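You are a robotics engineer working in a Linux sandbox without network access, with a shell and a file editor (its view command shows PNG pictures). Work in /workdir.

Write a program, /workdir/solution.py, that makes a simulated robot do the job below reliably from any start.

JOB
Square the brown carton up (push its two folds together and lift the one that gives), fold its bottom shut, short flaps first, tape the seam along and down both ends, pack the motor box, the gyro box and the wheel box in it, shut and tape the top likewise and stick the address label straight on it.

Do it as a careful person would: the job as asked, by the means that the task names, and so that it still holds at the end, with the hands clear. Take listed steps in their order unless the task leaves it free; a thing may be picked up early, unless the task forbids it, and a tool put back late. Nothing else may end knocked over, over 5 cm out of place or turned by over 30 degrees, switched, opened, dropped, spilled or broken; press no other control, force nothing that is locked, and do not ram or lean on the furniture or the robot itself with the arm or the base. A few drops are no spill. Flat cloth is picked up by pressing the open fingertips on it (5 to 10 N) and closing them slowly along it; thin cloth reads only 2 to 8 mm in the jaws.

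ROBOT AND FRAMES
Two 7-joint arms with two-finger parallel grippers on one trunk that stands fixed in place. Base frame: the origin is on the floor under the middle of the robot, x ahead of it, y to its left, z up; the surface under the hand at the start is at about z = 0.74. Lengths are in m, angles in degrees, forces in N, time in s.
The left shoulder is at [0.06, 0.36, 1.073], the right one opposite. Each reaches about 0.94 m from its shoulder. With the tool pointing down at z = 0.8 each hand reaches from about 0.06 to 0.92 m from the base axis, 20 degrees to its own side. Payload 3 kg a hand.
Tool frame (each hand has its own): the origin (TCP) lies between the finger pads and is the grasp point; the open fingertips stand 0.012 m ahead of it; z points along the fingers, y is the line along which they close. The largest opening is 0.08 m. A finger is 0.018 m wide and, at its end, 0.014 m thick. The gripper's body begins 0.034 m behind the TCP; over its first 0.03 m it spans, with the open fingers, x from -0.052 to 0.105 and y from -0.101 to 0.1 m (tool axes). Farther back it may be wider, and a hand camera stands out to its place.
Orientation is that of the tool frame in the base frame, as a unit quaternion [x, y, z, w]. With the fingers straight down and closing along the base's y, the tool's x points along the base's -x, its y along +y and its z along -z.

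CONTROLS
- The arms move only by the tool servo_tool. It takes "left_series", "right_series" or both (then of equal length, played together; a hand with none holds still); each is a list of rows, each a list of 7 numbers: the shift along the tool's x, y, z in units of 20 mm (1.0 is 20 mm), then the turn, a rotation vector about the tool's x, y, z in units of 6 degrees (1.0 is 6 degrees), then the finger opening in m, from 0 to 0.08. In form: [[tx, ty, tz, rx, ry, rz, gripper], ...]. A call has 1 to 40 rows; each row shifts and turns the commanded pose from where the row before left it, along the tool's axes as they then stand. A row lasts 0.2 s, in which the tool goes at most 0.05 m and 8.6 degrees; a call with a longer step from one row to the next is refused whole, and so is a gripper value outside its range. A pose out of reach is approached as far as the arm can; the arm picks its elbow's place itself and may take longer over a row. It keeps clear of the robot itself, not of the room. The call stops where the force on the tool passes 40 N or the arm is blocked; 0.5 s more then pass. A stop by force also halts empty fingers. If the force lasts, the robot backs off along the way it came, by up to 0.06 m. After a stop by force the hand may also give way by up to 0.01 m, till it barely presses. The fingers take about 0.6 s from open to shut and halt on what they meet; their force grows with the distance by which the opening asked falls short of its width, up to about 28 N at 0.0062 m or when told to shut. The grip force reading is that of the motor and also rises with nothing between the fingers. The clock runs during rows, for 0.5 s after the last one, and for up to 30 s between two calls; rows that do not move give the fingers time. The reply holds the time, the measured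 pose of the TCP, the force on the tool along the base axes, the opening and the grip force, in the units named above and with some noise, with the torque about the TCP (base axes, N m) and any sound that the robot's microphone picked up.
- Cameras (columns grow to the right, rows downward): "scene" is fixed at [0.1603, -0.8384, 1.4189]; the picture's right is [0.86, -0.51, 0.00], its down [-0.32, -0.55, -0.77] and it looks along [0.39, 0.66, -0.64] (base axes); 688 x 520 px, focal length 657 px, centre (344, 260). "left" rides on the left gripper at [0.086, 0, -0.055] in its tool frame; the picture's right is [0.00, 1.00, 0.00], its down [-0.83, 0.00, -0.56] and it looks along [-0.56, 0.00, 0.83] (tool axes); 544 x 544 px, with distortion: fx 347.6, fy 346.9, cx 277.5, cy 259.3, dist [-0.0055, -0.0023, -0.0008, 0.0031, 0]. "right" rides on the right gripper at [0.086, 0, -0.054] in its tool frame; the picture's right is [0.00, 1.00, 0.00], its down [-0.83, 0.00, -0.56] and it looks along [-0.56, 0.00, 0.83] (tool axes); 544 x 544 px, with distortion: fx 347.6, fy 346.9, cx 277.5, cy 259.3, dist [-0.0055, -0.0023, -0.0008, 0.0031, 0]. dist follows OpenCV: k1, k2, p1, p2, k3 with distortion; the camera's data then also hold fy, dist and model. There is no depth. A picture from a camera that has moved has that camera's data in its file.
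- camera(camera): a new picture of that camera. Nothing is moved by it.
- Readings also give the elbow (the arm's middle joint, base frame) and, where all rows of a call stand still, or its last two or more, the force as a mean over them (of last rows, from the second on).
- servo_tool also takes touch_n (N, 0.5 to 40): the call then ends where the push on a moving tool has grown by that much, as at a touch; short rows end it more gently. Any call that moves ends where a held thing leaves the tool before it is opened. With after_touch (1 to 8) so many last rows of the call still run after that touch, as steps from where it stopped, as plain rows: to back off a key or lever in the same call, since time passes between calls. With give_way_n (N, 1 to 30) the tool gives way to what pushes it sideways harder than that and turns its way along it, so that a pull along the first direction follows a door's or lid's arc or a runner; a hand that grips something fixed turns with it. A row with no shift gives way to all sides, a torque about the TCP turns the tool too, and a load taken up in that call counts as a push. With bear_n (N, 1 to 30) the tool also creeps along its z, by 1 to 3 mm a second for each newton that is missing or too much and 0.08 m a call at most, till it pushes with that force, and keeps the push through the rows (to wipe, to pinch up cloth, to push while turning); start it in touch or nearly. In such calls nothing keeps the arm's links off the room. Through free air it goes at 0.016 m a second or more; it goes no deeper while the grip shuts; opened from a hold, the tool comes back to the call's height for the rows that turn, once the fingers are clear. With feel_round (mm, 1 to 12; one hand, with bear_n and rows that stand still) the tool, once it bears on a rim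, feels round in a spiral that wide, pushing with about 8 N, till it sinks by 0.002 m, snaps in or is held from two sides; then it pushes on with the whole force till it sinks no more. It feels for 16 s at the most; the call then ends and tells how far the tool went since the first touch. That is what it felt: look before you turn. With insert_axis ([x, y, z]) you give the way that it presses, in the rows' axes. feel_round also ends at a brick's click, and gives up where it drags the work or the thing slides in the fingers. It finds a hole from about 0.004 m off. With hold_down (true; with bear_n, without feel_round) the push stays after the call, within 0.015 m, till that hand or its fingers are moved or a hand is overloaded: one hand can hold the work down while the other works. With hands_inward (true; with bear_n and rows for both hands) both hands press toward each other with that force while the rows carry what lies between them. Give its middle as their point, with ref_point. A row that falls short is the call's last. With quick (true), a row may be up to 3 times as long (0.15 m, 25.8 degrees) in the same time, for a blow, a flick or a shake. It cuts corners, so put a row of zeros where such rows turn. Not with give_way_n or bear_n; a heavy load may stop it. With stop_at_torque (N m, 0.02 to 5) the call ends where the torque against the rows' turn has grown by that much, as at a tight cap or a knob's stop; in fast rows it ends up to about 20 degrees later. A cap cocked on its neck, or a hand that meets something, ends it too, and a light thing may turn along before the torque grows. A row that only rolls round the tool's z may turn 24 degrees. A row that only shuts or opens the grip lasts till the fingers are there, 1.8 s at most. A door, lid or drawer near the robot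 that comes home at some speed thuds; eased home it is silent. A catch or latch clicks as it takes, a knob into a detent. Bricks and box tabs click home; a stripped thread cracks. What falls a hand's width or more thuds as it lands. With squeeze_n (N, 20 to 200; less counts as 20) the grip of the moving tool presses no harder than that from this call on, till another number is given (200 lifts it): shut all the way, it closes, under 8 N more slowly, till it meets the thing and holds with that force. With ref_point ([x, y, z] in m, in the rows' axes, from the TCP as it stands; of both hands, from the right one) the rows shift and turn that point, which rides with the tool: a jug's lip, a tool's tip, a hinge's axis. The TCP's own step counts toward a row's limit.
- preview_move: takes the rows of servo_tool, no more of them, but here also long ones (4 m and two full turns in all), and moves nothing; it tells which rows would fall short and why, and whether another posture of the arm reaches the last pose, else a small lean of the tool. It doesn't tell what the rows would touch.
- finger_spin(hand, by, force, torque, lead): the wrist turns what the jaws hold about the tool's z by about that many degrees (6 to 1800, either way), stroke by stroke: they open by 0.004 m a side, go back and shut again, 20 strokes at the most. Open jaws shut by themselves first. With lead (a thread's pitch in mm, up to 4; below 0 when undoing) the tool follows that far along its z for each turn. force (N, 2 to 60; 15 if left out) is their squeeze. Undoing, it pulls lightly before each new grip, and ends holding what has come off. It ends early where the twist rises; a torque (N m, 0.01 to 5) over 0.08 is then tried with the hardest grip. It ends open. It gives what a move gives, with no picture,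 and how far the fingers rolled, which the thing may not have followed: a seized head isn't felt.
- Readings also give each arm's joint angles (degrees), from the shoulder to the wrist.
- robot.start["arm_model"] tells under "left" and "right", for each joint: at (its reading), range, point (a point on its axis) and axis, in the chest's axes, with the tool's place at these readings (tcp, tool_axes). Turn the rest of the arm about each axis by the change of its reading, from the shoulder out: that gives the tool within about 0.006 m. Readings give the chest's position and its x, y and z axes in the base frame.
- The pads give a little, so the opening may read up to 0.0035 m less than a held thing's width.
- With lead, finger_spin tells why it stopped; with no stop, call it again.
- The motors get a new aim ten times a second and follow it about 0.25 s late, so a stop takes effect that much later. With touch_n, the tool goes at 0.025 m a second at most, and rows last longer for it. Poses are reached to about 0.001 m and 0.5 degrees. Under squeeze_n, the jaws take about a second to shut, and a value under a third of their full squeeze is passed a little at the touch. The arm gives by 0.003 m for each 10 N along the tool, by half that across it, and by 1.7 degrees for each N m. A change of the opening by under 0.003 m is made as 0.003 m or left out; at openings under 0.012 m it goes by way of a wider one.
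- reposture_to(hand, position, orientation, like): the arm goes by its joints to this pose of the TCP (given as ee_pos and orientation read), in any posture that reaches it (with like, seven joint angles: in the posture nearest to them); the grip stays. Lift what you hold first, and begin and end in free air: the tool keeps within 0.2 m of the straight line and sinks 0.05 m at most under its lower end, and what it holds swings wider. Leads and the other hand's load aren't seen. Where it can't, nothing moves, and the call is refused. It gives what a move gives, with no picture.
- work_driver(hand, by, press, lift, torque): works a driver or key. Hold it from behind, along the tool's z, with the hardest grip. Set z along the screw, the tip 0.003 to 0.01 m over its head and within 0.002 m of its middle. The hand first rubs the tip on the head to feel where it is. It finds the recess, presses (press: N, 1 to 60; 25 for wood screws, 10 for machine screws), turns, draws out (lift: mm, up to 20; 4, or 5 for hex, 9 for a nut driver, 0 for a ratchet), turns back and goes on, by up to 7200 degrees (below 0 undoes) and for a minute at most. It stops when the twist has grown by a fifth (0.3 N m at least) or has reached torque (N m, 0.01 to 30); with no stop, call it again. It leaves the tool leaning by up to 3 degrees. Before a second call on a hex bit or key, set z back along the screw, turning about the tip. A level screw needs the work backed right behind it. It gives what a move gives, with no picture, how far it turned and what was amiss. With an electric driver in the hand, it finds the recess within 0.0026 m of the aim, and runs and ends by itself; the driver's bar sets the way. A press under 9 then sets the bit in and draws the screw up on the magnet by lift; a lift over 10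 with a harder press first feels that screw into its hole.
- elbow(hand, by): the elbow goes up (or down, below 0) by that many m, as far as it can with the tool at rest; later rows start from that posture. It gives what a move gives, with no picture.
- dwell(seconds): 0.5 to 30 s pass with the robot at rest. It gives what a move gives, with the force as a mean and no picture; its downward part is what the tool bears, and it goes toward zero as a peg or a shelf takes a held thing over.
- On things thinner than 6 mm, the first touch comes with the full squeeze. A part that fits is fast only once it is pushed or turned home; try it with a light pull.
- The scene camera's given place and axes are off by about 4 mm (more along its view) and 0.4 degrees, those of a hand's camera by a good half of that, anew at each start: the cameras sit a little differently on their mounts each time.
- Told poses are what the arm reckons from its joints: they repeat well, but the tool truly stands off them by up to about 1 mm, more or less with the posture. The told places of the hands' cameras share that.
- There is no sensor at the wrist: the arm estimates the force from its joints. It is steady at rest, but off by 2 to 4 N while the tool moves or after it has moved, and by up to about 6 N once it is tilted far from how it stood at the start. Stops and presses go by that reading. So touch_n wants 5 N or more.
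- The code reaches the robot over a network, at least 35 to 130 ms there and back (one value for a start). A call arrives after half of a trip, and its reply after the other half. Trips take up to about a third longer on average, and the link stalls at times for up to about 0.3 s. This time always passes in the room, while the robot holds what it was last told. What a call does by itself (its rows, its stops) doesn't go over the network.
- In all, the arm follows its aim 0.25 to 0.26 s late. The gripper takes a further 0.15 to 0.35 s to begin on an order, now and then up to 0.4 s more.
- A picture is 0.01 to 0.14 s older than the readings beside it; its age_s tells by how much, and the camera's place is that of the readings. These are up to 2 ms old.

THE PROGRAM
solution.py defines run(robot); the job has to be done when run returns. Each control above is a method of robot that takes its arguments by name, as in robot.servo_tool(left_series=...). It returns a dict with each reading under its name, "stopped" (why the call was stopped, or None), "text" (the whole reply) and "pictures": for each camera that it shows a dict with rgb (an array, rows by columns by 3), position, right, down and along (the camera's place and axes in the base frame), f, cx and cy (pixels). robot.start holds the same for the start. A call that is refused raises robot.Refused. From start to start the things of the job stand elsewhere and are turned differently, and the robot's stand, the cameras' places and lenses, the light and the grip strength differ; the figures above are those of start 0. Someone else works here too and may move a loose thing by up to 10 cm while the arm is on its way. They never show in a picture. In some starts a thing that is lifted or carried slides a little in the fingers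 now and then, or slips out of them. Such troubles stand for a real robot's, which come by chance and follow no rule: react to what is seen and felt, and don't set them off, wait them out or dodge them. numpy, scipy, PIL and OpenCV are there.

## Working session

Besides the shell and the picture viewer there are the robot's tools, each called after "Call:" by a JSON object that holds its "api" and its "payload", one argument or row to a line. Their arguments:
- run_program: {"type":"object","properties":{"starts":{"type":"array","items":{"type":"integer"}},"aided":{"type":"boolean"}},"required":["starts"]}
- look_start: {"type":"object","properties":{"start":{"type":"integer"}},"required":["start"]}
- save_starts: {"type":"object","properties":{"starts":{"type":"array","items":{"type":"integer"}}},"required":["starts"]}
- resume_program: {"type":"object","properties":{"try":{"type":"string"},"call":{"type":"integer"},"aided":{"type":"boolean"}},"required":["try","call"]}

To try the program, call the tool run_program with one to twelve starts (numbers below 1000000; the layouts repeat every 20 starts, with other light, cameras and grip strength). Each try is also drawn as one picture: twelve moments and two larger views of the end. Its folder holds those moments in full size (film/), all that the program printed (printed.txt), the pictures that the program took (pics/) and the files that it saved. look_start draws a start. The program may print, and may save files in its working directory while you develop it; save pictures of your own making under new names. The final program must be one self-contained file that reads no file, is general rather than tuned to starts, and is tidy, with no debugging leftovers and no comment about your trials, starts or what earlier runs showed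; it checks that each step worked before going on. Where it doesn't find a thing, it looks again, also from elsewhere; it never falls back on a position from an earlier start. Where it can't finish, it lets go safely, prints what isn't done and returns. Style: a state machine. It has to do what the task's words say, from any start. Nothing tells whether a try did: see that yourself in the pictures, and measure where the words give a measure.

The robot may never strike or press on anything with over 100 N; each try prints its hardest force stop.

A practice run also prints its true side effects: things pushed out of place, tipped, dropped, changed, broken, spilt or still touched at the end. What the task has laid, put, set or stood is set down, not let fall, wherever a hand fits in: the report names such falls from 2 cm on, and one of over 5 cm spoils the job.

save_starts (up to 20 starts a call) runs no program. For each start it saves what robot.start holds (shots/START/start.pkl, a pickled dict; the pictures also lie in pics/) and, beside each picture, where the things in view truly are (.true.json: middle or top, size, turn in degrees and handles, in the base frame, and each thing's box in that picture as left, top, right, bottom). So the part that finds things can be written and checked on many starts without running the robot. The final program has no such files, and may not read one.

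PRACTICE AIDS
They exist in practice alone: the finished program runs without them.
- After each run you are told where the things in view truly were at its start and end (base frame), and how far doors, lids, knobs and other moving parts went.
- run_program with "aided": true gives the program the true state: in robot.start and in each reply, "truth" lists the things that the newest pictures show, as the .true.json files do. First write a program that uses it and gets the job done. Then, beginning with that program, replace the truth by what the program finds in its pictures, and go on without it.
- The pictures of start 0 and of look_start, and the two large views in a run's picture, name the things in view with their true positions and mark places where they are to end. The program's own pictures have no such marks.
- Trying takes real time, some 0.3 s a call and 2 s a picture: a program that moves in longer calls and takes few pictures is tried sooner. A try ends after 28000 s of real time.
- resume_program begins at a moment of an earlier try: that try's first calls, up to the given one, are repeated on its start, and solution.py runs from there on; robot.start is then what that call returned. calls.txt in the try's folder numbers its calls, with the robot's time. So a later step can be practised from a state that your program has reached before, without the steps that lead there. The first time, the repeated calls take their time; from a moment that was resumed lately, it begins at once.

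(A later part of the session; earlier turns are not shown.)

```bash
cd /workdir; tail -c +16001 src/f_job.py
```

```text
h("bottom").way[0].shifted(ON_FLAPS * Z)
        if apart(carton, bench) < 0.012 and carton.angle_to(bench) < 5 or self.visit > 4:
            return self.fold_short_flaps
        arms.travel({LEFT: PARK[LEFT], RIGHT: carton @ flap_pinch(0.06)}, opening=0.04)
        with arms.undone_on_trouble():
            self.work(carton, [{RIGHT: flap_pinch()}], step=0.02)
            arms.grip(RIGHT, 0)
            self.carry([carton, *between([carton, bench])], {RIGHT: flap_pinch(0.012)})
            self.work(bench, [{RIGHT: flap_pinch()}], step=0.004)
        self.carton = bench
        arms.grip(RIGHT, 0.025)
        self.work(bench, [{RIGHT: flap_pinch(0.07)}])
        return self.turn_to_bench

    # -- states: shutting an end

    def folded(self, *flaps):
        return all(self.flaps[flap] > 25 for flap in flaps)

    def fold_short_flaps(self):
        arms = self.arms
        carton = self.see_carton() if self.end == "top" or self.visit > 1 else self.carton
        way = [(0.03, 0.042), (0.03, -0.007)]
        if self.end == "bottom":
            way += [(0.026, -0.022), (0.02, -0.03), (0.014, -0.034)]
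        arms.park()
        arms.reposture(RIGHT, within_reach(RIGHT, carton @ on_short_flaps(-0.018, 0.19)[RIGHT]), ELBOW_OUT)
        self.reach(carton, on_short_flaps(-0.018, 0.1), opening=SHORT_OPENING)
        with arms.undone_on_trouble():
            self.work(carton, [on_short_flaps(-0.016, 0.042)], step=0.02)
            self.work(carton, [on_short_flaps(*stop) for stop in way], step=0.005)
        arms.dwell(6)
        self.work(carton, [on_short_flaps(*stop) for stop in way[::-1]], step=0.008)
        self.work(carton, [on_short_flaps(0.03, 0.055), on_short_flaps(-0.01, 0.1)])
        arms.travel({LEFT: PARK[LEFT]})
        self.flaps.update(far=60, near=60)
        return self.fold_long_flaps

    def fold_long_flaps(self):
        arms, carton = self.arms, self.see_carton()
        self.check(self.folded("far", "near"), "a short flap stayed up", self.fold_short_flaps)
        first = max(min(self.flaps["left"], self.flaps["right"], 0) - 14, -85)
        over, beside = on_long_flaps(first, 0.08, 0.018), on_long_flaps(first, 0, 0.018 * ramp(first, -40, -70))
        sweep = [on_long_flaps(angle) for angle in span(first - 1, 55, 5)]
        arms.park()
        if self.end == "bottom":
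            self.reach(carton, over, opening=0.06)
            self.work(carton, [beside], step=0.02)
            self.work(carton, sweep)
        else:
            self.reach(carton, {LEFT: on_both_short_flaps(0.09), RIGHT: over[RIGHT]}, opening=0.08)
            self.work(carton, [{LEFT: on_both_short_flaps(-0.004), RIGHT: beside[RIGHT]}], step=0.008)
            self.work(carton, [{RIGHT: beat[RIGHT]} for beat in sweep])
            self.work(carton, [{LEFT: pose} for pose in (on_both_short_flaps(0.08).shifted(0.07 * Y), over[LEFT], beside[LEFT])], step=0.015)
            self.work(carton, [{LEFT: beat[LEFT]} for beat in sweep])
        self.flaps.update(left=50, right=50)
        self.work(carton, [on_long_flaps(angle) for angle in span(55, 92, 5)])
        arms.dwell(4)
        self.work(carton, [on_long_flaps(angle) for angle in span(92, 30, 10)] + [on_long_flaps(25, 0.08)])
        return self.hold_shut

    # -- states: taping an end

    def hold_shut(self):
        """Holds the long flaps down with the left hand, and looks where that has left the carton."""
        arms, carton = self.arms, self.see_carton()
        self.check(self.folded(*FLAPS), "a long flap stayed up", self.fold_long_flaps)
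        arms.park()
        self.reach(carton, {LEFT: across_seam(0.08), RIGHT: across_far_end(0.08)}, opening=0.06)
        self.work(carton, [{RIGHT: across_far_end(-0.004)}], step=0.007)
        self.work(carton, [{LEFT: across_seam(-0.012)}], step=0.007)
        view, = self.look({RIGHT: from_the_right(carton)})
        for part in hand_parts(arms.gap(LEFT)):
            view.hide(arms.pose(LEFT)(corners(*part)))
        self.carton, flaps = find_carton([view], carton, dict.fromkeys(FLAPS, 90))
        expect(min(flaps.values()) > 70, "the flaps are not held shut")
        self.done.add(f"fold the {self.end} shut")
        return self.take_gun

    def take_gun(self):
        arms, room = self.arms, self.room
        room.gun = self.see(RIGHT, GUN, room.gun)
        arms.travel({RIGHT: (room.gun @ GUN_GRIP).shifted(0.07 * Z)}, opening=0.05)
        room.gun = find_again([self.picture(RIGHT)], GUN, room.gun)
        with arms.undone_on_trouble():
            arms.move({RIGHT: [room.gun @ GUN_GRIP]}, step=0.01)
            arms.grip(RIGHT, 0)
            expect(0.017 < arms.gap(RIGHT) < 0.027, "the tape gun was missed")
            arms.shift([RIGHT], 0.05 * Z, step=0.01)
        return self.tape

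    def tape(self):
        arms, carton = self.arms, self.carton
        self.fallback = self.put_gun_back
        start = (LENGTH + BOARD + 0.03, LID + 0.06, 10)
        arms.travel({RIGHT: (carton @ gun_at(0.08, LID + 0.07, 0) @ GUN_GRIP).shifted(-0.18 * carton.R[:, 1])}, height=1.1)
        arms.move({RIGHT: [carton @ gun_at(*start) @ GUN_GRIP]}, step=0.03)
        grip = find_gun_grip(self.picture(RIGHT))
        expect(grip.angle_to(GUN_GRIP) < 12, "the tape gun has tipped in the fingers")
        roller = Roller(arms, carton, grip, start)
        try:
            self.roll_tape_on(roller)
        finally:
            roller.leave()
        return self.put_gun_back

    def roll_tape_on(self, roller):
        """Up the far end, along the seam and down the near end, while the left hand holds the carton."""
        carton, end, top = self.carton, LENGTH + BOARD, LID
        roller.begin(end + 0.005, top - TAIL, FAR_LEAN)
        roller.go((end + 0.005, top - 0.003, FAR_LEAN), (end + 0.005, top + 0.013, FAR_LEAN))
        roller.climb(end - 0.009)
        roller.go((end - 0.013, top + 0.0065, FAR_LEAN))
        roller.bear(Z, 0.0042)
        roller.go((end - 0.075, top + 0.0065, FAR_LEAN))
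        self.work(carton, [{LEFT: across_seam(0.05)}], step=0.015)
        way = [across_seam(0.05).shifted(0.1 * Y), beside_seam(0.04).shifted(0.04 * Y), beside_seam(0.01)]
        self.work(carton, [{LEFT: pose} for pose in way], opening=0.08)
        self.work(carton, [{LEFT: beside_seam(-0.009)}], step=0.005)
        roller.go((-0.03, top + 0.007, -10), (-end + 0.025, top + 0.0055, -38), (-end + 0.012, top + 0.0055, -46))
        roller.bear(Z, 0.0046)
        roller.go((-end + 0.002, top + 0.0055, -50), (-end - 0.007, top + 0.009, -55), (-end - 0.013, top + 0.002, -55),
                  (-end - 0.011, top - 0.006, -55), (-end - 0.006, top - 0.012, -55))
        roller.bear(-X, 0.0048)
        roller.go((-end - 0.006, top - TAIL + 0.004, -55))
        roller.cut()

    def put_gun_back(self):
        arms, gun = self.arms, self.room.gun
        if arms.holds(RIGHT):
            arms.travel({RIGHT: (gun @ GUN_GRIP).shifted(0.1 * Z)}, height=1.1)
            hand = gun @ (find_gun_grip(self.picture(RIGHT)) if self.visit < 3 else GUN_GRIP)
            arms.move({RIGHT: [hand.shifted(0.04 * Z)]}, step=0.02)
            arms.move({RIGHT: [hand]}, step=0.007)
            arms.grip(RIGHT, 0.05)
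            arms.shift([RIGHT], 0.08 * Z)
        arms.park()
        self.flaps = dict.fromkeys(FLAPS, 90)
        return self.check_tape

    def check_tape(self):
        carton = self.see_carton()
        taped = any(is_taped(self.look(facing_ends(carton, attempt)), carton) for attempt in range(3))
        self.check(taped and min(self.flaps.values()) > 70, "the tape does not hold the seam from end to end", self.hold_shut)
        self.done.add(f"tape the {self.end}")
        return self.turn_over if self.end == "bottom" else self.take_label

    # -- states: packing

    def turn_over(self):
        arms = self.arms
        carton = self.see_carton() if self.visit > 1 else self.carton
        upright, goal = carton @ twist(Y, 180), self.room.bench("top").way[0].shifted(ON_BOTTOM * Z)
        lifted, high = carton.shifted(0.1 * Z), place(0.53, -0.17, 0.985, 10)
        arms.park()
        arms.reposture(LEFT, upright.shifted(0.17 * Z) @ side_clamp(-25, 0.05)[LEFT], WRIST_ACROSS)
        self.reach(upright.shifted(0.07 * Z), side_clamp(-30, 0.04), opening=0.06, height=0)
        with arms.undone_on_trouble():
            self.work(upright, [side_clamp(-45, 0.02)], step=0.02)
            self.work(upright, [side_clamp(-45, -0.006)], step=0.004)
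            self.carry([pose @ twist(Y, 180) for pose in (lifted, high)], side_clamp(-45, -0.006), step=0.015)
            self.check_clamp()
            self.work(high @ twist(Y, 180), [side_clamp(lean, -0.006) for lean in span(-45, -1, 5)])
            self.carry([high @ twist(Y, angle) for angle in span(-180, 0, 6)], side_clamp(-1, -0.006))
            self.work(high, [side_clamp(lean, -0.006) for lean in span(0, 30, 5)])
            self.check_clamp()
            self.carry([goal.shifted(rise * Z) for rise in (0.13, 0.02)], side_clamp(30, -0.006), step=0.015)
            self.work(goal, [side_clamp(30, -0.006)], step=0.004)
        self.carton, self.flaps, self.end, self.fallback = goal, dict.fromkeys(FLAPS, 0), "top", self.splay
        self.work(goal, [side_clamp(30, 0.02)], step=0.006)
        self.work(goal.shifted(0.16 * Z), [side_clamp(30, 0.06)])
        arms.park()
        return self.splay

    def splay(self):
        """Bends the long top flaps outward, so that a hand fits between them."""
        arms, carton = self.arms, self.see_carton()
        arms.park()
        self.reach(carton, in_long_flaps(16, 0.05), opening=0.06)
        with arms.undone_on_trouble():
            self.work(carton, [in_long_flaps(16)], step=0.01)
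            self.work(carton, [in_long_flaps(angle) for angle in span(16, -85, 6)])
        arms.dwell(5)
        self.flaps.update(left=-47, right=-47)
        self.work(carton, [in_long_flaps(angle) for angle in span(-85, -15, 10)] + [in_long_flaps(-15, 0.07)])
        return self.pack

    def pack(self):
        arms, room, carton = self.arms, self.room, self.see_carton()
        self.check(max(self.flaps["left"], self.flaps["right"]) < -25, "a long flap did not stay open", self.splay)
        name = next(iter(room.boxes))
        size, shape, (end, height) = BOXES[name], box_shape(name), PACKING[name]
        arms.park()
        room.boxes[name] = self.see(LEFT, shape, room.boxes[name])
        shift = self.visit <= 3 and room.box_hemmed_in(name, carton)
        if shift:
            self.shift_box(name, *shift)
        arms.travel({LEFT: room.grasp(name, carton)[0].shifted(0.06 * Z)}, opening=size[1] + GRASP_SLACK)
        room.boxes[name] = find_again([self.picture(LEFT)], shape, room.boxes[name])
        hand, clear = room.grasp(name, carton)
        body = (hand.inverse() @ room.boxes[name])(corners(-size / 2, size / 2))
        with arms.undone_on_trouble():
            arms.move({LEFT: [hand.shifted(0.03 * Z), hand]}, step=0.012)
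            arms.grip(LEFT, 0)
            expect(abs(arms.gap(LEFT) - size[1] + 0.002) < 0.005, f"the {name} was missed")
            if clear < SCANT / 2:
                carton, _ = find_carton(self.look({RIGHT: from_the_right(carton)}), carton, self.flaps)
                arms.park([RIGHT])
            arms.travel({LEFT: carton @ in_carton(end, 0.17)}, height=1.0)
            slipped = find_slip(self.picture(LEFT), name, body, [X, Z])(body)
            slid, sunk = (slipped - body)[:, 0].mean(), slipped[:, 2].max() - body[:, 2].max()
            expect(abs(slid) < 0.016 and sunk < 0.02, f"the {name} has slid in the fingers")
            spot = carton @ place(end * np.clip(slid, -0.008, 0.008), 0, 0)
            self.work(spot, [{LEFT: in_carton(end, 0.06)}], step=0.02)
            self.work(spot, [{LEFT: in_carton(end, height + max(sunk - 0.005, 0))}], step=0.005)
        arms.grip(LEFT, size[1] + 0.006)
        self.work(spot, [{LEFT: in_carton(end, 0.16)}], step=0.02)
        box = (carton @ in_carton(end, height + 0.004))(body)
        expect(self.picture(LEFT).shows(name, box), f"the {name} is not in the carton")
        del room.boxes[name]
        self.done.add(f"pack the {name}")
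        return self.pack if room.boxes else self.fold_short_flaps

    # -- states: the label

    def take_label(self):
        arms, room = self.arms, self.room
        arms.park()
        room.feeder = self.see(LEFT, FEEDER, room.feeder)
        arms.travel({LEFT: room.feeder @ LABEL_ON_FEEDER @ on_label(-0.075, 0.05, 38)}, opening=0.06)
        find_again([self.picture(LEFT)], FEEDER, room.feeder)
        label = room.feeder @ LABEL_ON_FEEDER
        with arms.undone_on_trouble():
            self.work(label, [{LEFT: on_label(-0.065, 0.018, 38)}], step=0.015)
            self.work(label, [{LEFT: on_label(-0.031, 0.018, 38)}], step=0.006)
        arms.grip(LEFT, 0)
        self.work(label, [{LEFT: on_label(-0.028, 0.045, 38)}, {LEFT: on_label(-0.02, 0.09, 38)}], step=0.006)
        expect(not self.picture(LEFT).shows("white", label(LABEL / 2 + 0.015 * X)), "the label stayed on the feeder")
        return self.stick_label

    def stick_label(self):
        """Lays the label's free end on the lid."""
        spot = self.carton @ LABEL_ON_CARTON
        self.reach(spot, {LEFT: on_label(-0.011, 0.09, 42)}, height=1.0)
        way = ((-0.011, 0.063, 42), (-0.021, 0.05, 45), (-0.028, 0.035, 49), (-0.0314, 0.021, 52))
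        self.work(spot, [{LEFT: on_label(*stop)} for stop in way], step=0.004)
        return self.release_label

    def release_label(self):
        """Holds the label's free end down with the right hand while the left lets go."""
        arms, spot = self.arms, self.carton @ LABEL_ON_CARTON
        arms.travel({RIGHT: spot @ label_press(0.06, 0.05, 35)}, opening=0.02, height=1.0)
        self.work(spot, [{RIGHT: label_press(0.03, 0.012, 35)}], step=0.01)
        self.work(spot, [{RIGHT: label_press(0.03, -0.004, 35)}], step=0.004)
        arms.grip(LEFT, 0.008)
        self.fallback = self.press_label
        self.work(spot, [{LEFT: on_label(-0.045, 0.024, 52)}, {LEFT: on_label(-0.07, 0.03, 52)}], step=0.004)
        self.work(spot, [{LEFT: on_label(-0.085, 0.05, 52).shifted(0.05 * Y)}, {LEFT: on_label(-0.085, 0.1, 52).shifted(0.17 * Y)}], step=0.02)
        self.work(spot, [{RIGHT: label_press(0.03, 0.03, 35)}], step=0.01)
        return self.press_label

    def press_label(self):
        spot = self.carton @ LABEL_ON_CARTON
        self.arms.park([LEFT])
        self.reach(spot, {RIGHT: label_press(0.033, 0.03)}, opening=0.02, height=0)
        for x in (0.033, 0.011, -0.011, -0.033):
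            self.work(spot, [{RIGHT: label_press(x, z)} for z in (0.012, -0.004, -0.004, 0.012)], step=0.006)
        self.arms.park()
        return self.check_label

    def check_label(self):
        spot = self.see_carton() @ LABEL_ON_CARTON
        self.arms.park([LEFT])
        self.fallback = self.take_label
        label = self.seek(lambda attempt: {RIGHT: above(spot.p, attempt)},
                          lambda views: fit_shape(views, STUCK_LABEL, [spot.p], spot.yaw + span(-90, 90, 6)))
        self.check(abs(wrap(label.yaw - spot.yaw, 180)) < 8, "the label is crooked", None)
        self.done.add("stick the label on")
        return None


def run(robot):
    Job(robot).run()
```

```bash
cd /workdir; cat dev/build.sh; cat dev/harness.py; cat dev/extra_roller.py; cat tmp/plan.py; ls runs | tail -15; ls runs/092*/ runs/092*/film
```

```text
#!/bin/bash
cd /workdir; echo "$@" > dev/stop
cat src/a_base.py src/b_arms.py src/c_moves.py src/d_eyes.py src/e_room.py src/f_job.py dev/harness.py dev/ctruth.py dev/truth.py dev/extra.py > solution.py; python3 -m py_compile solution.py

# ================= dev harness
import pickle, glob, builtins, sys, os, traceback, time as _time
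np.set_printoptions(suppress=True,linewidth=200,precision=4)
_log=open('log.txt','w')
def print(*a,**k): builtins.print(*a,file=_log,flush=True)
class Spy:
    def __init__(s,r): s.r=r; s.start=r.start; s.n=0; s.state=''; s.T={}
    def __getattr__(s,k):
        f=getattr(s.r,k)
        if not callable(f) or k in('preview_move','Refused'): return f
        def g(*a,**kw):
            s.n+=1; r=f(*a,**kw); s.reply=r
            if k=='camera':
                T={t['name'].replace('brown carton','C').strip():t for t in r.get('truth',[]) if 'centre' in t}
                pic=r['pictures'][kw['camera']]
                if getattr(s,'keep',True):
                    os.makedirs('data',exist_ok=True)
                    c=kw['camera']; A=s.job.arms; s.T.update(T); s.last=T
                    pickle.dump(dict(T=T,state=s.state,cam=c,hand=tuple(A.pose(c)) if c in HANDS else None,gap=A.gap(c) if c in HANDS else 0,err=s.job.mount_errors.get(c),white=s.job.whites.get(c),carton=tuple(s.job.carton or ()),pic={k:v for k,v in pic.items() if k!='rgb'},png=cv2.imencode('.png',pic['rgb'])[1]),open('data/%03d_%s_%s.pkl'%(s.n,s.state,kw['camera']),'wb'))
            else:
                extra=[l for l in r['text'].split('\n') if ('out of reach' in l or 'itself' in l)]
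                if r['stopped'] and 'changed by' not in r['stopped']: print('   STOP',s.n,r['stopped'][:300])
                snd=[r[k] for k in r if 'heard' in k and r[k] and (VERB or str(r[k]).replace('rip','').strip(', '))]
                if snd and getattr(s,'sounds',True): print('   SOUND',s.n,snd)
                if extra: print('   NOTE',s.n,str(extra)[:300])
            return r
        return g
def tline(T):
    s=''
    for n,t in sorted(T.items()):
        if n.startswith('C ') and 'now' in t and abs(t['now'])>1.6 and n not in('C back wall',) and not(n=='C right wall' and 'C left wall' in T): s+=' %s=%g'%(''.join(w[0] for w in n.split()[1:]),t['now'])
    if 'C' in T: s+=' | C %s yaw %s tilt %s'%(T['C']['centre'],T['C']['yaw'],T['C']['tilt'])
    return s
def peek(job,*cams,tag=''):
    L=job.arms.reading; f=lambda v,n:' '.join('%.*f'%(n,x) for x in v); T={}
    job.robot.keep=False
    for c in (cams or ('left','right')):
        if c: T.update({t['name'].replace('brown carton','C').strip():t for t in job.robot.camera(camera=c).get('truth',[]) if 'centre' in t})
    job.robot.keep=True
    print('  %d t=%.0f %s'%(job.robot.n,L['time_s'],tag),*['%s[%s] F[%s] g%.1f j4=%.0f|'%(h[0],f(L[h+'_ee_pos'],3),f(L[h+'_ft_force'],0),1000*L[h+'_finger_gap'],L[h+'_joint angles'][3]) for h in HANDS],*[L[k] for k in L if 'heard' in k],tline(T))
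    return T
def joints(job):
    L=job.arms.reading
    for h in HANDS: print('     ',h[0],np.round(L[h+'_joint angles']).astype(int),'elbow',np.round(L[h+'_elbow'],2))
def plain(o):
    if isinstance(o,Pose): return ('__pose__',o.p,o.R)
    if isinstance(o,Counter): return o
    if isinstance(o,dict): return {k:plain(v) for k,v in o.items()}
    if type(o) in(list,tuple): return type(o)(plain(v) for v in o)
    if type(o).__name__ in('Room',): return ('__obj__',type(o).__name__,plain(o.__dict__))
    return o
def unplain(o):
    if type(o) is tuple and len(o)==3 and isinstance(o[0],str):
        if o[0]=='__pose__': return Pose(o[1],o[2])
        if o[0]=='__obj__': x=object.__new__(globals()[o[1]]); x.__dict__.update(unplain(o[2])); return x
    if isinstance(o,Counter): return o
    if isinstance(o,dict): return {k:unplain(v) for k,v in o.items()}
    if type(o) in(list,tuple): return type(o)(unplain(v) for v in o)
    return o
def mark(job,name):
    L=job.arms.reading
    job.arms.dwell(0.5); L=job.arms.reading
    pickle.dump(dict(t=L['time_s'],p=np.r_[L['left_ee_pos'],L['right_ee_pos']],state=name,n=job.robot.n,
        job=plain({k:v for k,v in job.__dict__.items() if k not in('robot','arms') and not callable(v) or isinstance(v,Pose)}),arms=plain(dict(aim=job.arms.aim,opening=job.arms.opening))),open('ck_%03d_%s.pkl'%(job.robot.n,name),'wb'))
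    print('==',name,'call',job.robot.n,'t=%.0f'%L['time_s']); job.robot.state=name
def resume(job):
    st=job.robot.start
    if st['time_s']==0: return None
    key=np.r_[st['left_ee_pos'],st['right_ee_pos']]
    for f in sorted(glob.glob('/workdir/runs/*/ck_*_*.pkl'),reverse=True):
        c=pickle.load(open(f,'rb'))
        if 'job' in c and abs(c['t']-st['time_s'])<0.35 and np.abs(c['p']-key).max()<0.0015:
            job.__dict__.update(unplain(c['job'])); job.arms.__dict__.update(unplain(c['arms'])); job.robot.n=c['n']; print('resumed',f); job.robot.state=c['state']
            return getattr(job,c['state'])
    raise RuntimeError('no checkpoint')

def gunstate(A):
    A.robot.keep=False; T=[t for t in A.robot.camera(camera='right').get('truth',[]) if t['name']=='red tape gun']; A.robot.keep=True
    if not T: return 'unseen'
    g=T[0]; H=A.pose(RIGHT); a,b=H.inverse()(g['centre']),H.inverse()(g['handles'][0]); d=a-b
    sw=math.degrees(math.atan2(d[1],-d[0])-math.atan2(0.0173,0.0943)); tip=math.degrees(math.atan2(d[2],-d[0]))
    return 'sw %.1f tip %.1f slid %.1f'%(sw,tip,1e3*((a+b)/2)[0]+5-17)
_go0=_go
def go(self,*sts):
    A=self.arms; h=len(A.heard); _go0(self,*sts); h=A.heard[h:]
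    print('   r',A.robot.n,np.round(vec(*self.station)*[1e3,1e3,1]),'give',np.round(1e3*self.give(),1),'off %.1f %.1f'%(1e3*self.shift,1e3*self.slid),np.round(vec(*A.reading['right_ft_force'])@self.carton.R),'%.1f'%(1e3*A.gap(RIGHT)),gunstate(A),h.count('rip') or '','snap' if 'snap' in h else '')
Roller.go=go
exec(open('/workdir/dev/env.py').read())
import time
R=pickle.load(open('/workdir/tmp/rooms.pkl','rb'))
def room(s):
    r=R[s]; return Room(r['front'],r['left'],Pose(*r['leaf']),Pose(*r['gun']),Pose(*r['feeder']),{n:Pose(*b) for n,b in r['boxes'].items()}),Pose(*r['flat'])
def handclear(rm,name,way,touch,opening,flat):
    blocks=rm.box_blocks(name)+[Block(flat,(FLAT_LENGTH,FLAT_WIDTH),0.011)]
    w=[way[0],*between(way)]
    return rm.clearance(np.vstack([(p@touch)(hand_points(opening)) for p in w]),also=blocks)[0]
if __name__=='__main__':
  for s in map(int,sys.argv[1:]):
    rm,flat=room(s); t=time.time(); out=''
    for i in range(6):
        sh=rm.box_in_the_way(flat)
        if not sh: break
        name,way,touch,opening=sh
        out+=' [%s d%.0f t%.0f h%.0f o%.0f l%.0f]'%(name[:2],1e3*apart(*way),wrap(way[1].yaw-way[0].yaw),1e3*handclear(rm,name,way,touch,opening,flat),1e3*opening,math.degrees(math.acos(-touch.R[2,2])))
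        rm.boxes[name]=way[1].shifted(rm.boxes[name].p[2]*Z)
    o=''
    for end in('bottom','top'):
        b=rm.bench(end); C=b.way[0]; e=C(-0.34*X)
        o+=' %s %.2f %.2f %2.0f(%2.0f) d%.0f c%.0f'%(end[0],*C.p[:2],C.yaw,handy_yaw(C.p),1e3*np.linalg.norm((e-SHOULDER[RIGHT])[:2]),1e3*rm.clearance(b.points,also=rm.box_blocks())[0])
    g=[]
    for name in list(rm.boxes): g.append('%.0f'%(1e3*rm.grasp(name,C)[1])); del rm.boxes[name]
    print('%2d'%s,o,'| grasp',*g,out,'%.0fs'%(time.time()-t),flush=True)
087_start49
088_start53
088_start54
088_start55
088_start56
088_start57
088_start58
088_start59
088_start60
088_start61
088_start62
089_start56
090_start59
091_start59
092_start59
runs/092_start59/:
calls.txt
ck_184_put_gun_back.pkl
film
film.png
log.txt
pics
printed.txt
solution.py

runs/092_start59/film:
00_372s.png
01_372s.png
02_372s.png
03_376s.png
04_376s.png
05_376s.png
06_376s.png
07_376s.png
08_376s.png
09_377s.png
10_377s.png
11_377s.png
```

```bash
cd /workdir; cat dev/dry.py; cat dev/extra.py | tail -40; cat dev/brief.py
```

```text
import sys; sys.path.insert(0,'/workdir/dev')
import kin, numpy as np
src=''.join(open('/workdir/src/'+f).read() for f in ('a_base.py','b_arms.py','c_moves.py'))
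exec(src)
ARM={LEFT:kin.L,RIGHT:kin.Rr}
def check(hand,poses,q=None,show=1):
    a=ARM[hand]; out=a.path([(P.p,P.R) for P in poses],q=q,show=False)
    Q=np.array([o[0] for o in out]); ok=[o[1] for o in out]
    if show: print(hand[0],'ok' if all(ok) else 'BAD%s'%[i for i,o in enumerate(ok) if not o][:6],'min',Q.min(0).round().astype(int),'max',Q.max(0).round().astype(int))
    return Q,ok
def segdist(a,b,c,d):
    t=np.linspace(0,1,15)[:,None]; P=a+t*(b-a); Q=c+t*(d-c); return np.linalg.norm(P[:,None]-Q[None],axis=2).min()
def caps(h,q):
    p,R,P,A=ARM[h].fk(q)
    return dict(upper=(P[0],P[2],0.065),elbow=(P[2],P[3],0.065),fore=(P[3],P[4],0.065),wrist=(P[4],P[6]-R[:,2]*0.107,0.06),top=(P[6]-R[:,2]*0.14,P[6]-R[:,2]*0.0,0.05))
def armgap(ql,qr):
    return min((round(segdist(a,b,c,d)-r-s,3),n,m) for n,(a,b,r) in caps(LEFT,ql).items() for m,(c,d,s) in caps(RIGHT,qr).items())

def gunstate(A):
    A.robot.keep=False; T=[t for t in A.robot.camera(camera='right').get('truth',[]) if t['name']=='red tape gun']; A.robot.keep=True
    if not T: return 'unseen'
    g=T[0]; H=A.pose(RIGHT); a,b=H.inverse()(g['centre']),H.inverse()(g['handles'][0]); d=a-b
    sw=math.degrees(math.atan2(d[1],-d[0])-math.atan2(0.0173,0.0943)); tip=math.degrees(math.atan2(d[2],-d[0]))
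    return 'sw %.1f tip %.1f slid %.1f'%(sw,tip,1e3*((a+b)/2)[0]+5-17)
_go0=_go
def go(self,*sts):
    A=self.arms; h=len(A.heard); _go0(self,*sts); h=A.heard[h:]
    print('   r',A.robot.n,np.round(vec(*self.station)*[1e3,1e3,1]),'give',np.round(1e3*self.give(),1),'off %.1f %.1f'%(1e3*self.shift,1e3*self.slid),np.round(vec(*A.reading['right_ft_force'])@self.carton.R),'%.1f'%(1e3*A.gap(RIGHT)),gunstate(A),h.count('rip') or '','snap' if 'snap' in h else '')
Roller.go=go

def roll_tape_on(self, roller):
    C=roller.carton; x,z=LENGTH+BOARD+0.005,LID-TAIL+0.01
    print('grip force',self.arms.reading['right_finger_force'])
    roller.carton=C@place(0,-0.03,0)
    for lean in (15,30,45):
        roller.go((x+0.025,z,lean)); roller.rest=roller.rest+roller.give(); print('VAR',lean)
        for d in (0,0.003,0.006,0.01,0.015,0.02): roller.go((x-d,z,lean))
        roller.go((x+0.025,z,lean))
Job.roll_tape_on=roll_tape_on
import sys,glob,re
for d in sorted(glob.glob('/workdir/runs/%s*'%sys.argv[1])):
    print('####',d.split('/')[-1]); state=''
    try: L=open(d+'/log.txt').read().split('\n')
    except OSError: continue
    for l in L:
        if l.startswith('=='): state=l[3:]; continue
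        m=re.search(r'err +(\S+) +(\S+) +(\S+)',l)
        if m:
            if max(abs(float(m[1])),abs(float(m[2])))<6 and abs(float(m[3]))<3: continue
        elif re.match(r' +\d+ (tape gun|carton|tube|label|\w+ box).* at ',l) or 'taped True' in l or re.match(r' +[lr] \[',l) or not l: continue
        if re.search(r"SOUND.*\['(rip, )*snap(, rip)*'\]",l): continue
        m=re.search(r'roller skew (\S+) shift (\S+) slid (\S+)',l)
        if m and abs(float(m[2])-4)<7 and abs(float(m[3]))<6: continue
        m=re.search(r'in hand \w+ box \[ *(\S+) +\S+ +(\S+) *\] (\S+)',l)
        if m and abs(float(m[1]))<4.5 and float(m[3])<5: continue
        m=re.search(r'in hand red .*\] (\S+)',l)
        if m and float(m[1])<2.6: continue
        if state: print(' ['+state+']'); state=''
        print(l[:int(sys.argv[2]) if len(sys.argv)>2 else 170])
```

```bash
cd /workdir; cat runs/092_start59/log.txt | cut -c1-400; tail -12 runs/092_start59/calls.txt | cut -c1-250; cat runs/092_start59/printed.txt | tail -20 | cut -c1-300
```

```text
resumed /workdir/runs/088_start59/ck_179_tape.pkl
   STOP 180 stopped in row 10 (right hand): the held thing left the tool; the commanded pose is now the measured one
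   SOUND 180 ['thud']
tape: a thing has slipped out of the fingers
  183 t=376  l[0.452 -0.155 0.917] F[-3 1 8] g59.8 j4=122| r[0.521 -0.444 1.056] F[-0 -0 -1] g0.0 j4=135| thud  bbf=86.3 btf=2.1 fbf=86.9 lbf=92.4 lw=87.1 rbf=91.1 | C [0.496, -0.069, 0.853] yaw -165.0 tilt 90
      l [ 48  22   1 122 -50  10  62] elbow [0.19 0.21 1.33]
      r [-44 -15  32 135  10  58 -36] elbow [ 0.08 -0.32  1.4 ]
== put_gun_back call 184 t=377
end 184 377.1 not done: ['tape the bottom', 'pack the motor box', 'pack the gyro box', 'pack the wheel box', 'fold the top shut', 'tape the top', 'stick the label on']
173 364.8 s servo_tool
174 365.9 s dwell
175 365.9 s camera
176 368.2 s servo_tool
177 370.0 s servo_tool
178 371.6 s servo_tool
179 372.7 s dwell
180 375.8 s servo_tool
181 375.8 s camera
182 375.9 s camera
183 376.0 s camera
184 377.1 s dwell
```

View /workdir/runs/092_start59/film.png

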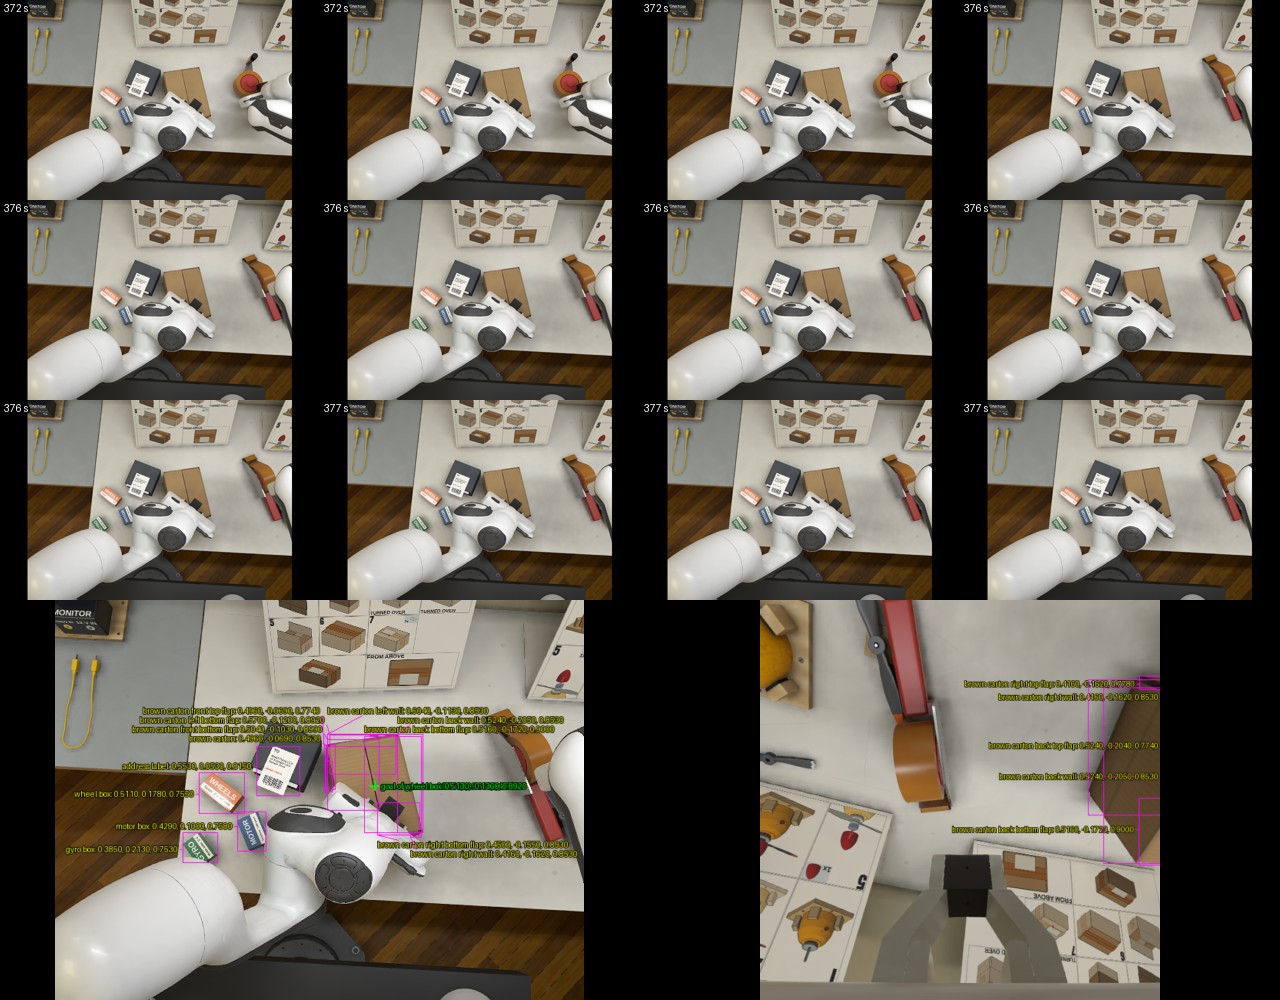

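Call:
{"api": "resume_program", "payload": {
  "try": "088_start59",
  "call": 179,
  "aided": true
}}

```text
start 59: the program ran to its end; ended at 426 s after 59 calls; force stops 1, the hardest at 65 N; side effects: parcel back bottom is still touched; parcel front bottom is still touched; parcel gun is still touched; parcel leaflet is still touched; picture: runs/093_start59/film.png
truly, at the start (base frame, m): motor box middle [0.37, 0.043, 0.758], turned 42.0 degrees; brown carton inside top [0.478, -0.194, 0.811], turned -22.0 degrees; gyro box middle [0.385, 0.213, 0.753], turned 41.0 degrees; wheel box middle [0.511, 0.178, 0.755], turned -134.0 degrees; address label middle [0.553, 0.053, 0.815], turned -109.0 degrees; brown carton back bottom flap middle [0.588, -0.283, 0.75], turned to 0.0 degrees (shut 90.0, open 0.0); red tape gun middle [0.548, -0.417, 0.769], turned 18.0 degrees; brown carton back wall middle [0.618, -0.21, 0.75], turned to 178.0 degrees (shut 90.0, open 0.0); brown carton front bottom flap middle [0.463, -0.232, 0.742], turned to 0.0 degrees (shut 90.0, open 0.0); brown carton back top flap middle [0.648, -0.136, 0.75], turned to 0.0 degrees (shut 90.0, open 0.0); brown carton left bottom flap middle [0.439, -0.218, 0.748], turned to 0.0 degrees (shut 90.0, open 0.0); brown carton left wall middle [0.467, -0.148, 0.748], turned to 2.0 degrees (shut 90.0, open 0.0); label feeder middle [0.589, 0.04, 0.777], turned -109.0 degrees; brown carton front top flap middle [0.523, -0.085, 0.742], turned to 0.0 degrees (shut 90.0, open 0.0); brown carton left top flap middle [0.496, -0.078, 0.748], turned to 0.0 degrees (shut 90.0, open 0.0); carton leaflet middle [0.866, -0.115, 0.873], turned -85.0 degrees
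truly, at the end (base frame, m): brown carton middle [0.497, -0.069, 0.853], turned -166.0 degrees; motor box middle [0.429, 0.1, 0.758], turned 27.0 degrees; brown carton inside top [0.515, -0.136, 0.892], turned -166.0 degrees; gyro box middle [0.385, 0.213, 0.753], turned 41.0 degrees; wheel box middle [0.511, 0.178, 0.755], turned -124.0 degrees; address label middle [0.553, 0.053, 0.815], turned -109.0 degrees; brown carton right bottom flap middle [0.451, -0.154, 0.893], turned to 91.1 degrees (shut 90.0, open 0.0); brown carton back bottom flap middle [0.517, -0.171, 0.899], turned to 87.1 degrees (shut 90.0, open 0.0); brown carton right wall middle [0.418, -0.161, 0.853], turned to 87.1 degrees (shut 90.0, open 0.0); red tape gun middle [0.792, -0.092, 0.933], turned -163.0 degrees; brown carton front bottom flap middle [0.506, -0.102, 0.899], turned to 87.5 degrees (shut 90.0, open 0.0); brown carton back wall middle [0.526, -0.205, 0.853], turned to 92.9 degrees (shut 90.0, open 0.0); brown carton left bottom flap middle [0.572, -0.12, 0.892], turned to 92.4 degrees (shut 90.0, open 0.0); brown carton right top flap middle [0.418, -0.161, 0.778], turned to -0.0 degrees (shut 90.0, open 0.0); brown carton left wall middle [0.605, -0.113, 0.853], turned to 87.1 degrees (shut 90.0, open 0.0); brown carton front top flap middle [0.497, -0.069, 0.774], turned to -0.0 degrees (shut 90.0, open 0.0)
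truly, parts that move: brown carton back bottom flap turns from 90 (shut) to 0 (open) degrees: 0 at the start, 0 to 90.4 on the way, 87.1 at the end; brown carton back wall turns from 90 (shut) to 0 (open) degrees: 178 at the start, 92.9 to 178 on the way, 92.9 at the end; brown carton front bottom flap turns from 90 (shut) to 0 (open) degrees: 0 at the start, 0 to 90.4 on the way, 87.5 at the end; brown carton back top flap turns from 90 (shut) to 0 (open) degrees: 0 at the start, 0 to 0 on the way, 0 at the end; brown carton left bottom flap turns from 90 (shut) to 0 (open) degrees: 0 at the start, 0 to 92.4 on the way, 92.4 at the end; brown carton left wall turns from 90 (shut) to 0 (open) degrees: 2 at the start, 2 to 87.1 on the way, 87.1 at the end; brown carton front top flap turns from 90 (shut) to 0 (open) degrees: 0 at the start, -0.4 to 0 on the way, -0 at the end; brown carton left top flap turns from 90 (shut) to 0 (open) degrees: 0 at the start, 0 to 0 on the way, 0 at the end
```

```bash
cd /workdir; cat runs/093_start59/log.txt | cut -c1-200
```

```text
resumed /workdir/runs/088_start59/ck_179_tape.pkl
grip force 22.3
   r 185 [128.   5.  15.] give [-0.7 -0.4 -2. ] off 0.0 0.0 [ 3.  3. -4.] 22.0 sw 0.3 tip 0.6 slid 0.8  
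VAR 15
   r 187 [104.   5.  15.] give [ 4.1 -0.5 -0.9] off 0.0 0.0 [ 8.  4. -4.] 22.1 sw 1.2 tip 0.7 slid 0.5  
   r 189 [100.   5.  15.] give [ 5.4 -0.4 -0.7] off 0.0 0.0 [ 9.  4. -4.] 22.3 sw 1.6 tip 0.6 slid 1.0  
   r 191 [98.  5. 15.] give [ 5.6 -0.4 -1. ] off 0.0 0.0 [ 8.  4. -4.] 22.7 sw 3.0 tip 0.9 slid 0.2  
   r 193 [94.  5. 15.] give [ 5.4 -0.4 -1.2] off 0.0 0.0 [ 9.  4. -4.] 23.2 sw 4.6 tip 0.5 slid 0.7  
   r 195 [89.  5. 15.] give [ 5.6 -0.7 -0.7] off 0.0 0.0 [ 9.  4. -4.] 23.8 sw 5.9 tip 0.8 slid 0.6  
   r 197 [84.  5. 15.] give [ 5.5 -0.7 -1.1] off 0.0 0.0 [ 9.  4. -4.] 24.5 sw 7.7 tip 0.9 slid -0.2  
   r 199 [128.   5.  15.] give [ 0.6 -0.2  0.2] off 0.0 0.0 [ 4.  4. -4.] 22.0 sw -0.2 tip 0.8 slid -2.1  
   r 201 [128.   5.  30.] give [ 0.7 -0.2 -0.1] off 0.0 0.0 [ 4.  2. -4.] 22.0 sw 0.1 tip 0.5 slid -2.8  
VAR 30
   r 203 [104.   5.  30.] give [ 3.1  0.4 -1.2] off 0.0 0.0 [ 8.  3. -3.] 22.5 sw 2.4 tip 0.8 slid -2.3  
   r 205 [100.   5.  30.] give [ 3.5  0.1 -1.3] off 0.0 0.0 [ 9.  3. -3.] 22.9 sw 2.9 tip 0.1 slid -1.9  
   r 207 [98.  5. 30.] give [ 3.2  0.2 -1.4] off 0.0 0.0 [ 8.  3. -4.] 23.2 sw 4.9 tip 0.2 slid -2.3  
   r 209 [94.  5. 30.] give [ 3.7  0.  -1.1] off 0.0 0.0 [ 9.  4. -4.] 23.8 sw 6.1 tip 0.4 slid -2.1  
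   r 211 [89.  5. 30.] give [ 4.4  0.4 -1. ] off 0.0 0.0 [ 9.  4. -4.] 24.3 sw 7.8 tip -0.0 slid -2.5  
   r 213 [84.  5. 30.] give [ 4.5  0.3 -1.5] off 0.0 0.0 [ 9.  4. -4.] 25.0 sw 9.1 tip 0.4 slid -2.5  
   r 215 [128.   5.  30.] give [-0.3  0.6 -0.3] off 0.0 0.0 [ 3.  3. -4.] 22.0 sw 0.8 tip 0.2 slid -5.7  
   r 217 [128.   5.  45.] give [0.5 0.5 0.3] off 0.0 0.0 [1. 3. 0.] 22.0 sw 0.8 tip -0.1 slid -5.8  
VAR 45
   r 219 [104.   5.  45.] give [ 2.6  0.1 -3. ] off 0.0 0.0 [ 9.  4. -5.] 23.0 sw 3.9 tip 0.8 slid -5.8  
   r 221 [100.   5.  45.] give [ 3.2  0.3 -2.3] off 0.0 0.0 [ 9.  4. -5.] 23.6 sw 5.6 tip 0.3 slid -6.2  
   r 223 [98.  5. 45.] give [ 3.5  0.5 -2.9] off 0.0 0.0 [ 9.  4. -5.] 23.9 sw 7.0 tip 0.6 slid -6.4  
   r 225 [94.  5. 45.] give [ 3.7  0.2 -2.7] off 0.0 0.0 [ 9.  4. -4.] 24.7 sw 8.2 tip 0.4 slid -6.5  
   r 227 [89.  5. 45.] give [ 3.7  0.5 -3.2] off 0.0 0.0 [ 9.  4. -4.] 25.6 sw 10.9 tip -0.3 slid -6.2  
   r 229 [84.  5. 45.] give [ 4.3  0.  -2.9] off 0.0 0.0 [ 9.  4. -3.] 26.3 sw 12.8 tip -0.2 slid -6.3  
   r 231 [128.   5.  45.] give [-1.3 -0.5 -0.3] off 0.0 0.0 [ 3.  4. -4.] 22.1 sw 0.9 tip 0.5 slid -10.5  
   roller skew 5 shift 0.0 slid 0.0 gap 22.1
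   STOP 233 stopped in row 4 (right hand): the force on the tool passed its limit at 65 N (the readings are from after the stop); the commanded pose is now the measured one
   NOTE 233 ['right hand out of reach, approached as far as the arm can: row 4 (row 4: joint 7 at its end (1 is at the shoulder); short by 0.007 m and 0.0 degrees)']
   NOTE 234 ['right hand out of reach, approached as far as the arm can: row 2 (row 2: joint 7 at its end (1 is at the shoulder); short by 0.005 m and 2.0 degrees)']
tape: the right hand fell short
  237 t=425  l[0.453 -0.155 0.916] F[-2 2 8] g59.8 j4=121| r[0.808 -0.084 0.979] F[-8 7 13] g22.0 j4=24|  bbf=87.1 fbf=87.5 lbf=92.4 lw=87.1 rbf=91.1 | C [0.497, -0.069, 0.853] yaw -166.0 tilt 90
      l [ 48  23   1 121 -50   9  62] elbow [0.19 0.21 1.33]
      r [ -2  84  28  24  58  93 117] elbow [ 0.38 -0.33  1.04]
== put_gun_back call 238 t=426
end 238 426.4 not done: ['tape the bottom', 'pack the motor box', 'pack the gyro box', 'pack the wheel box', 'fold the top shut', 'tape the top', 'stick the label on']
```

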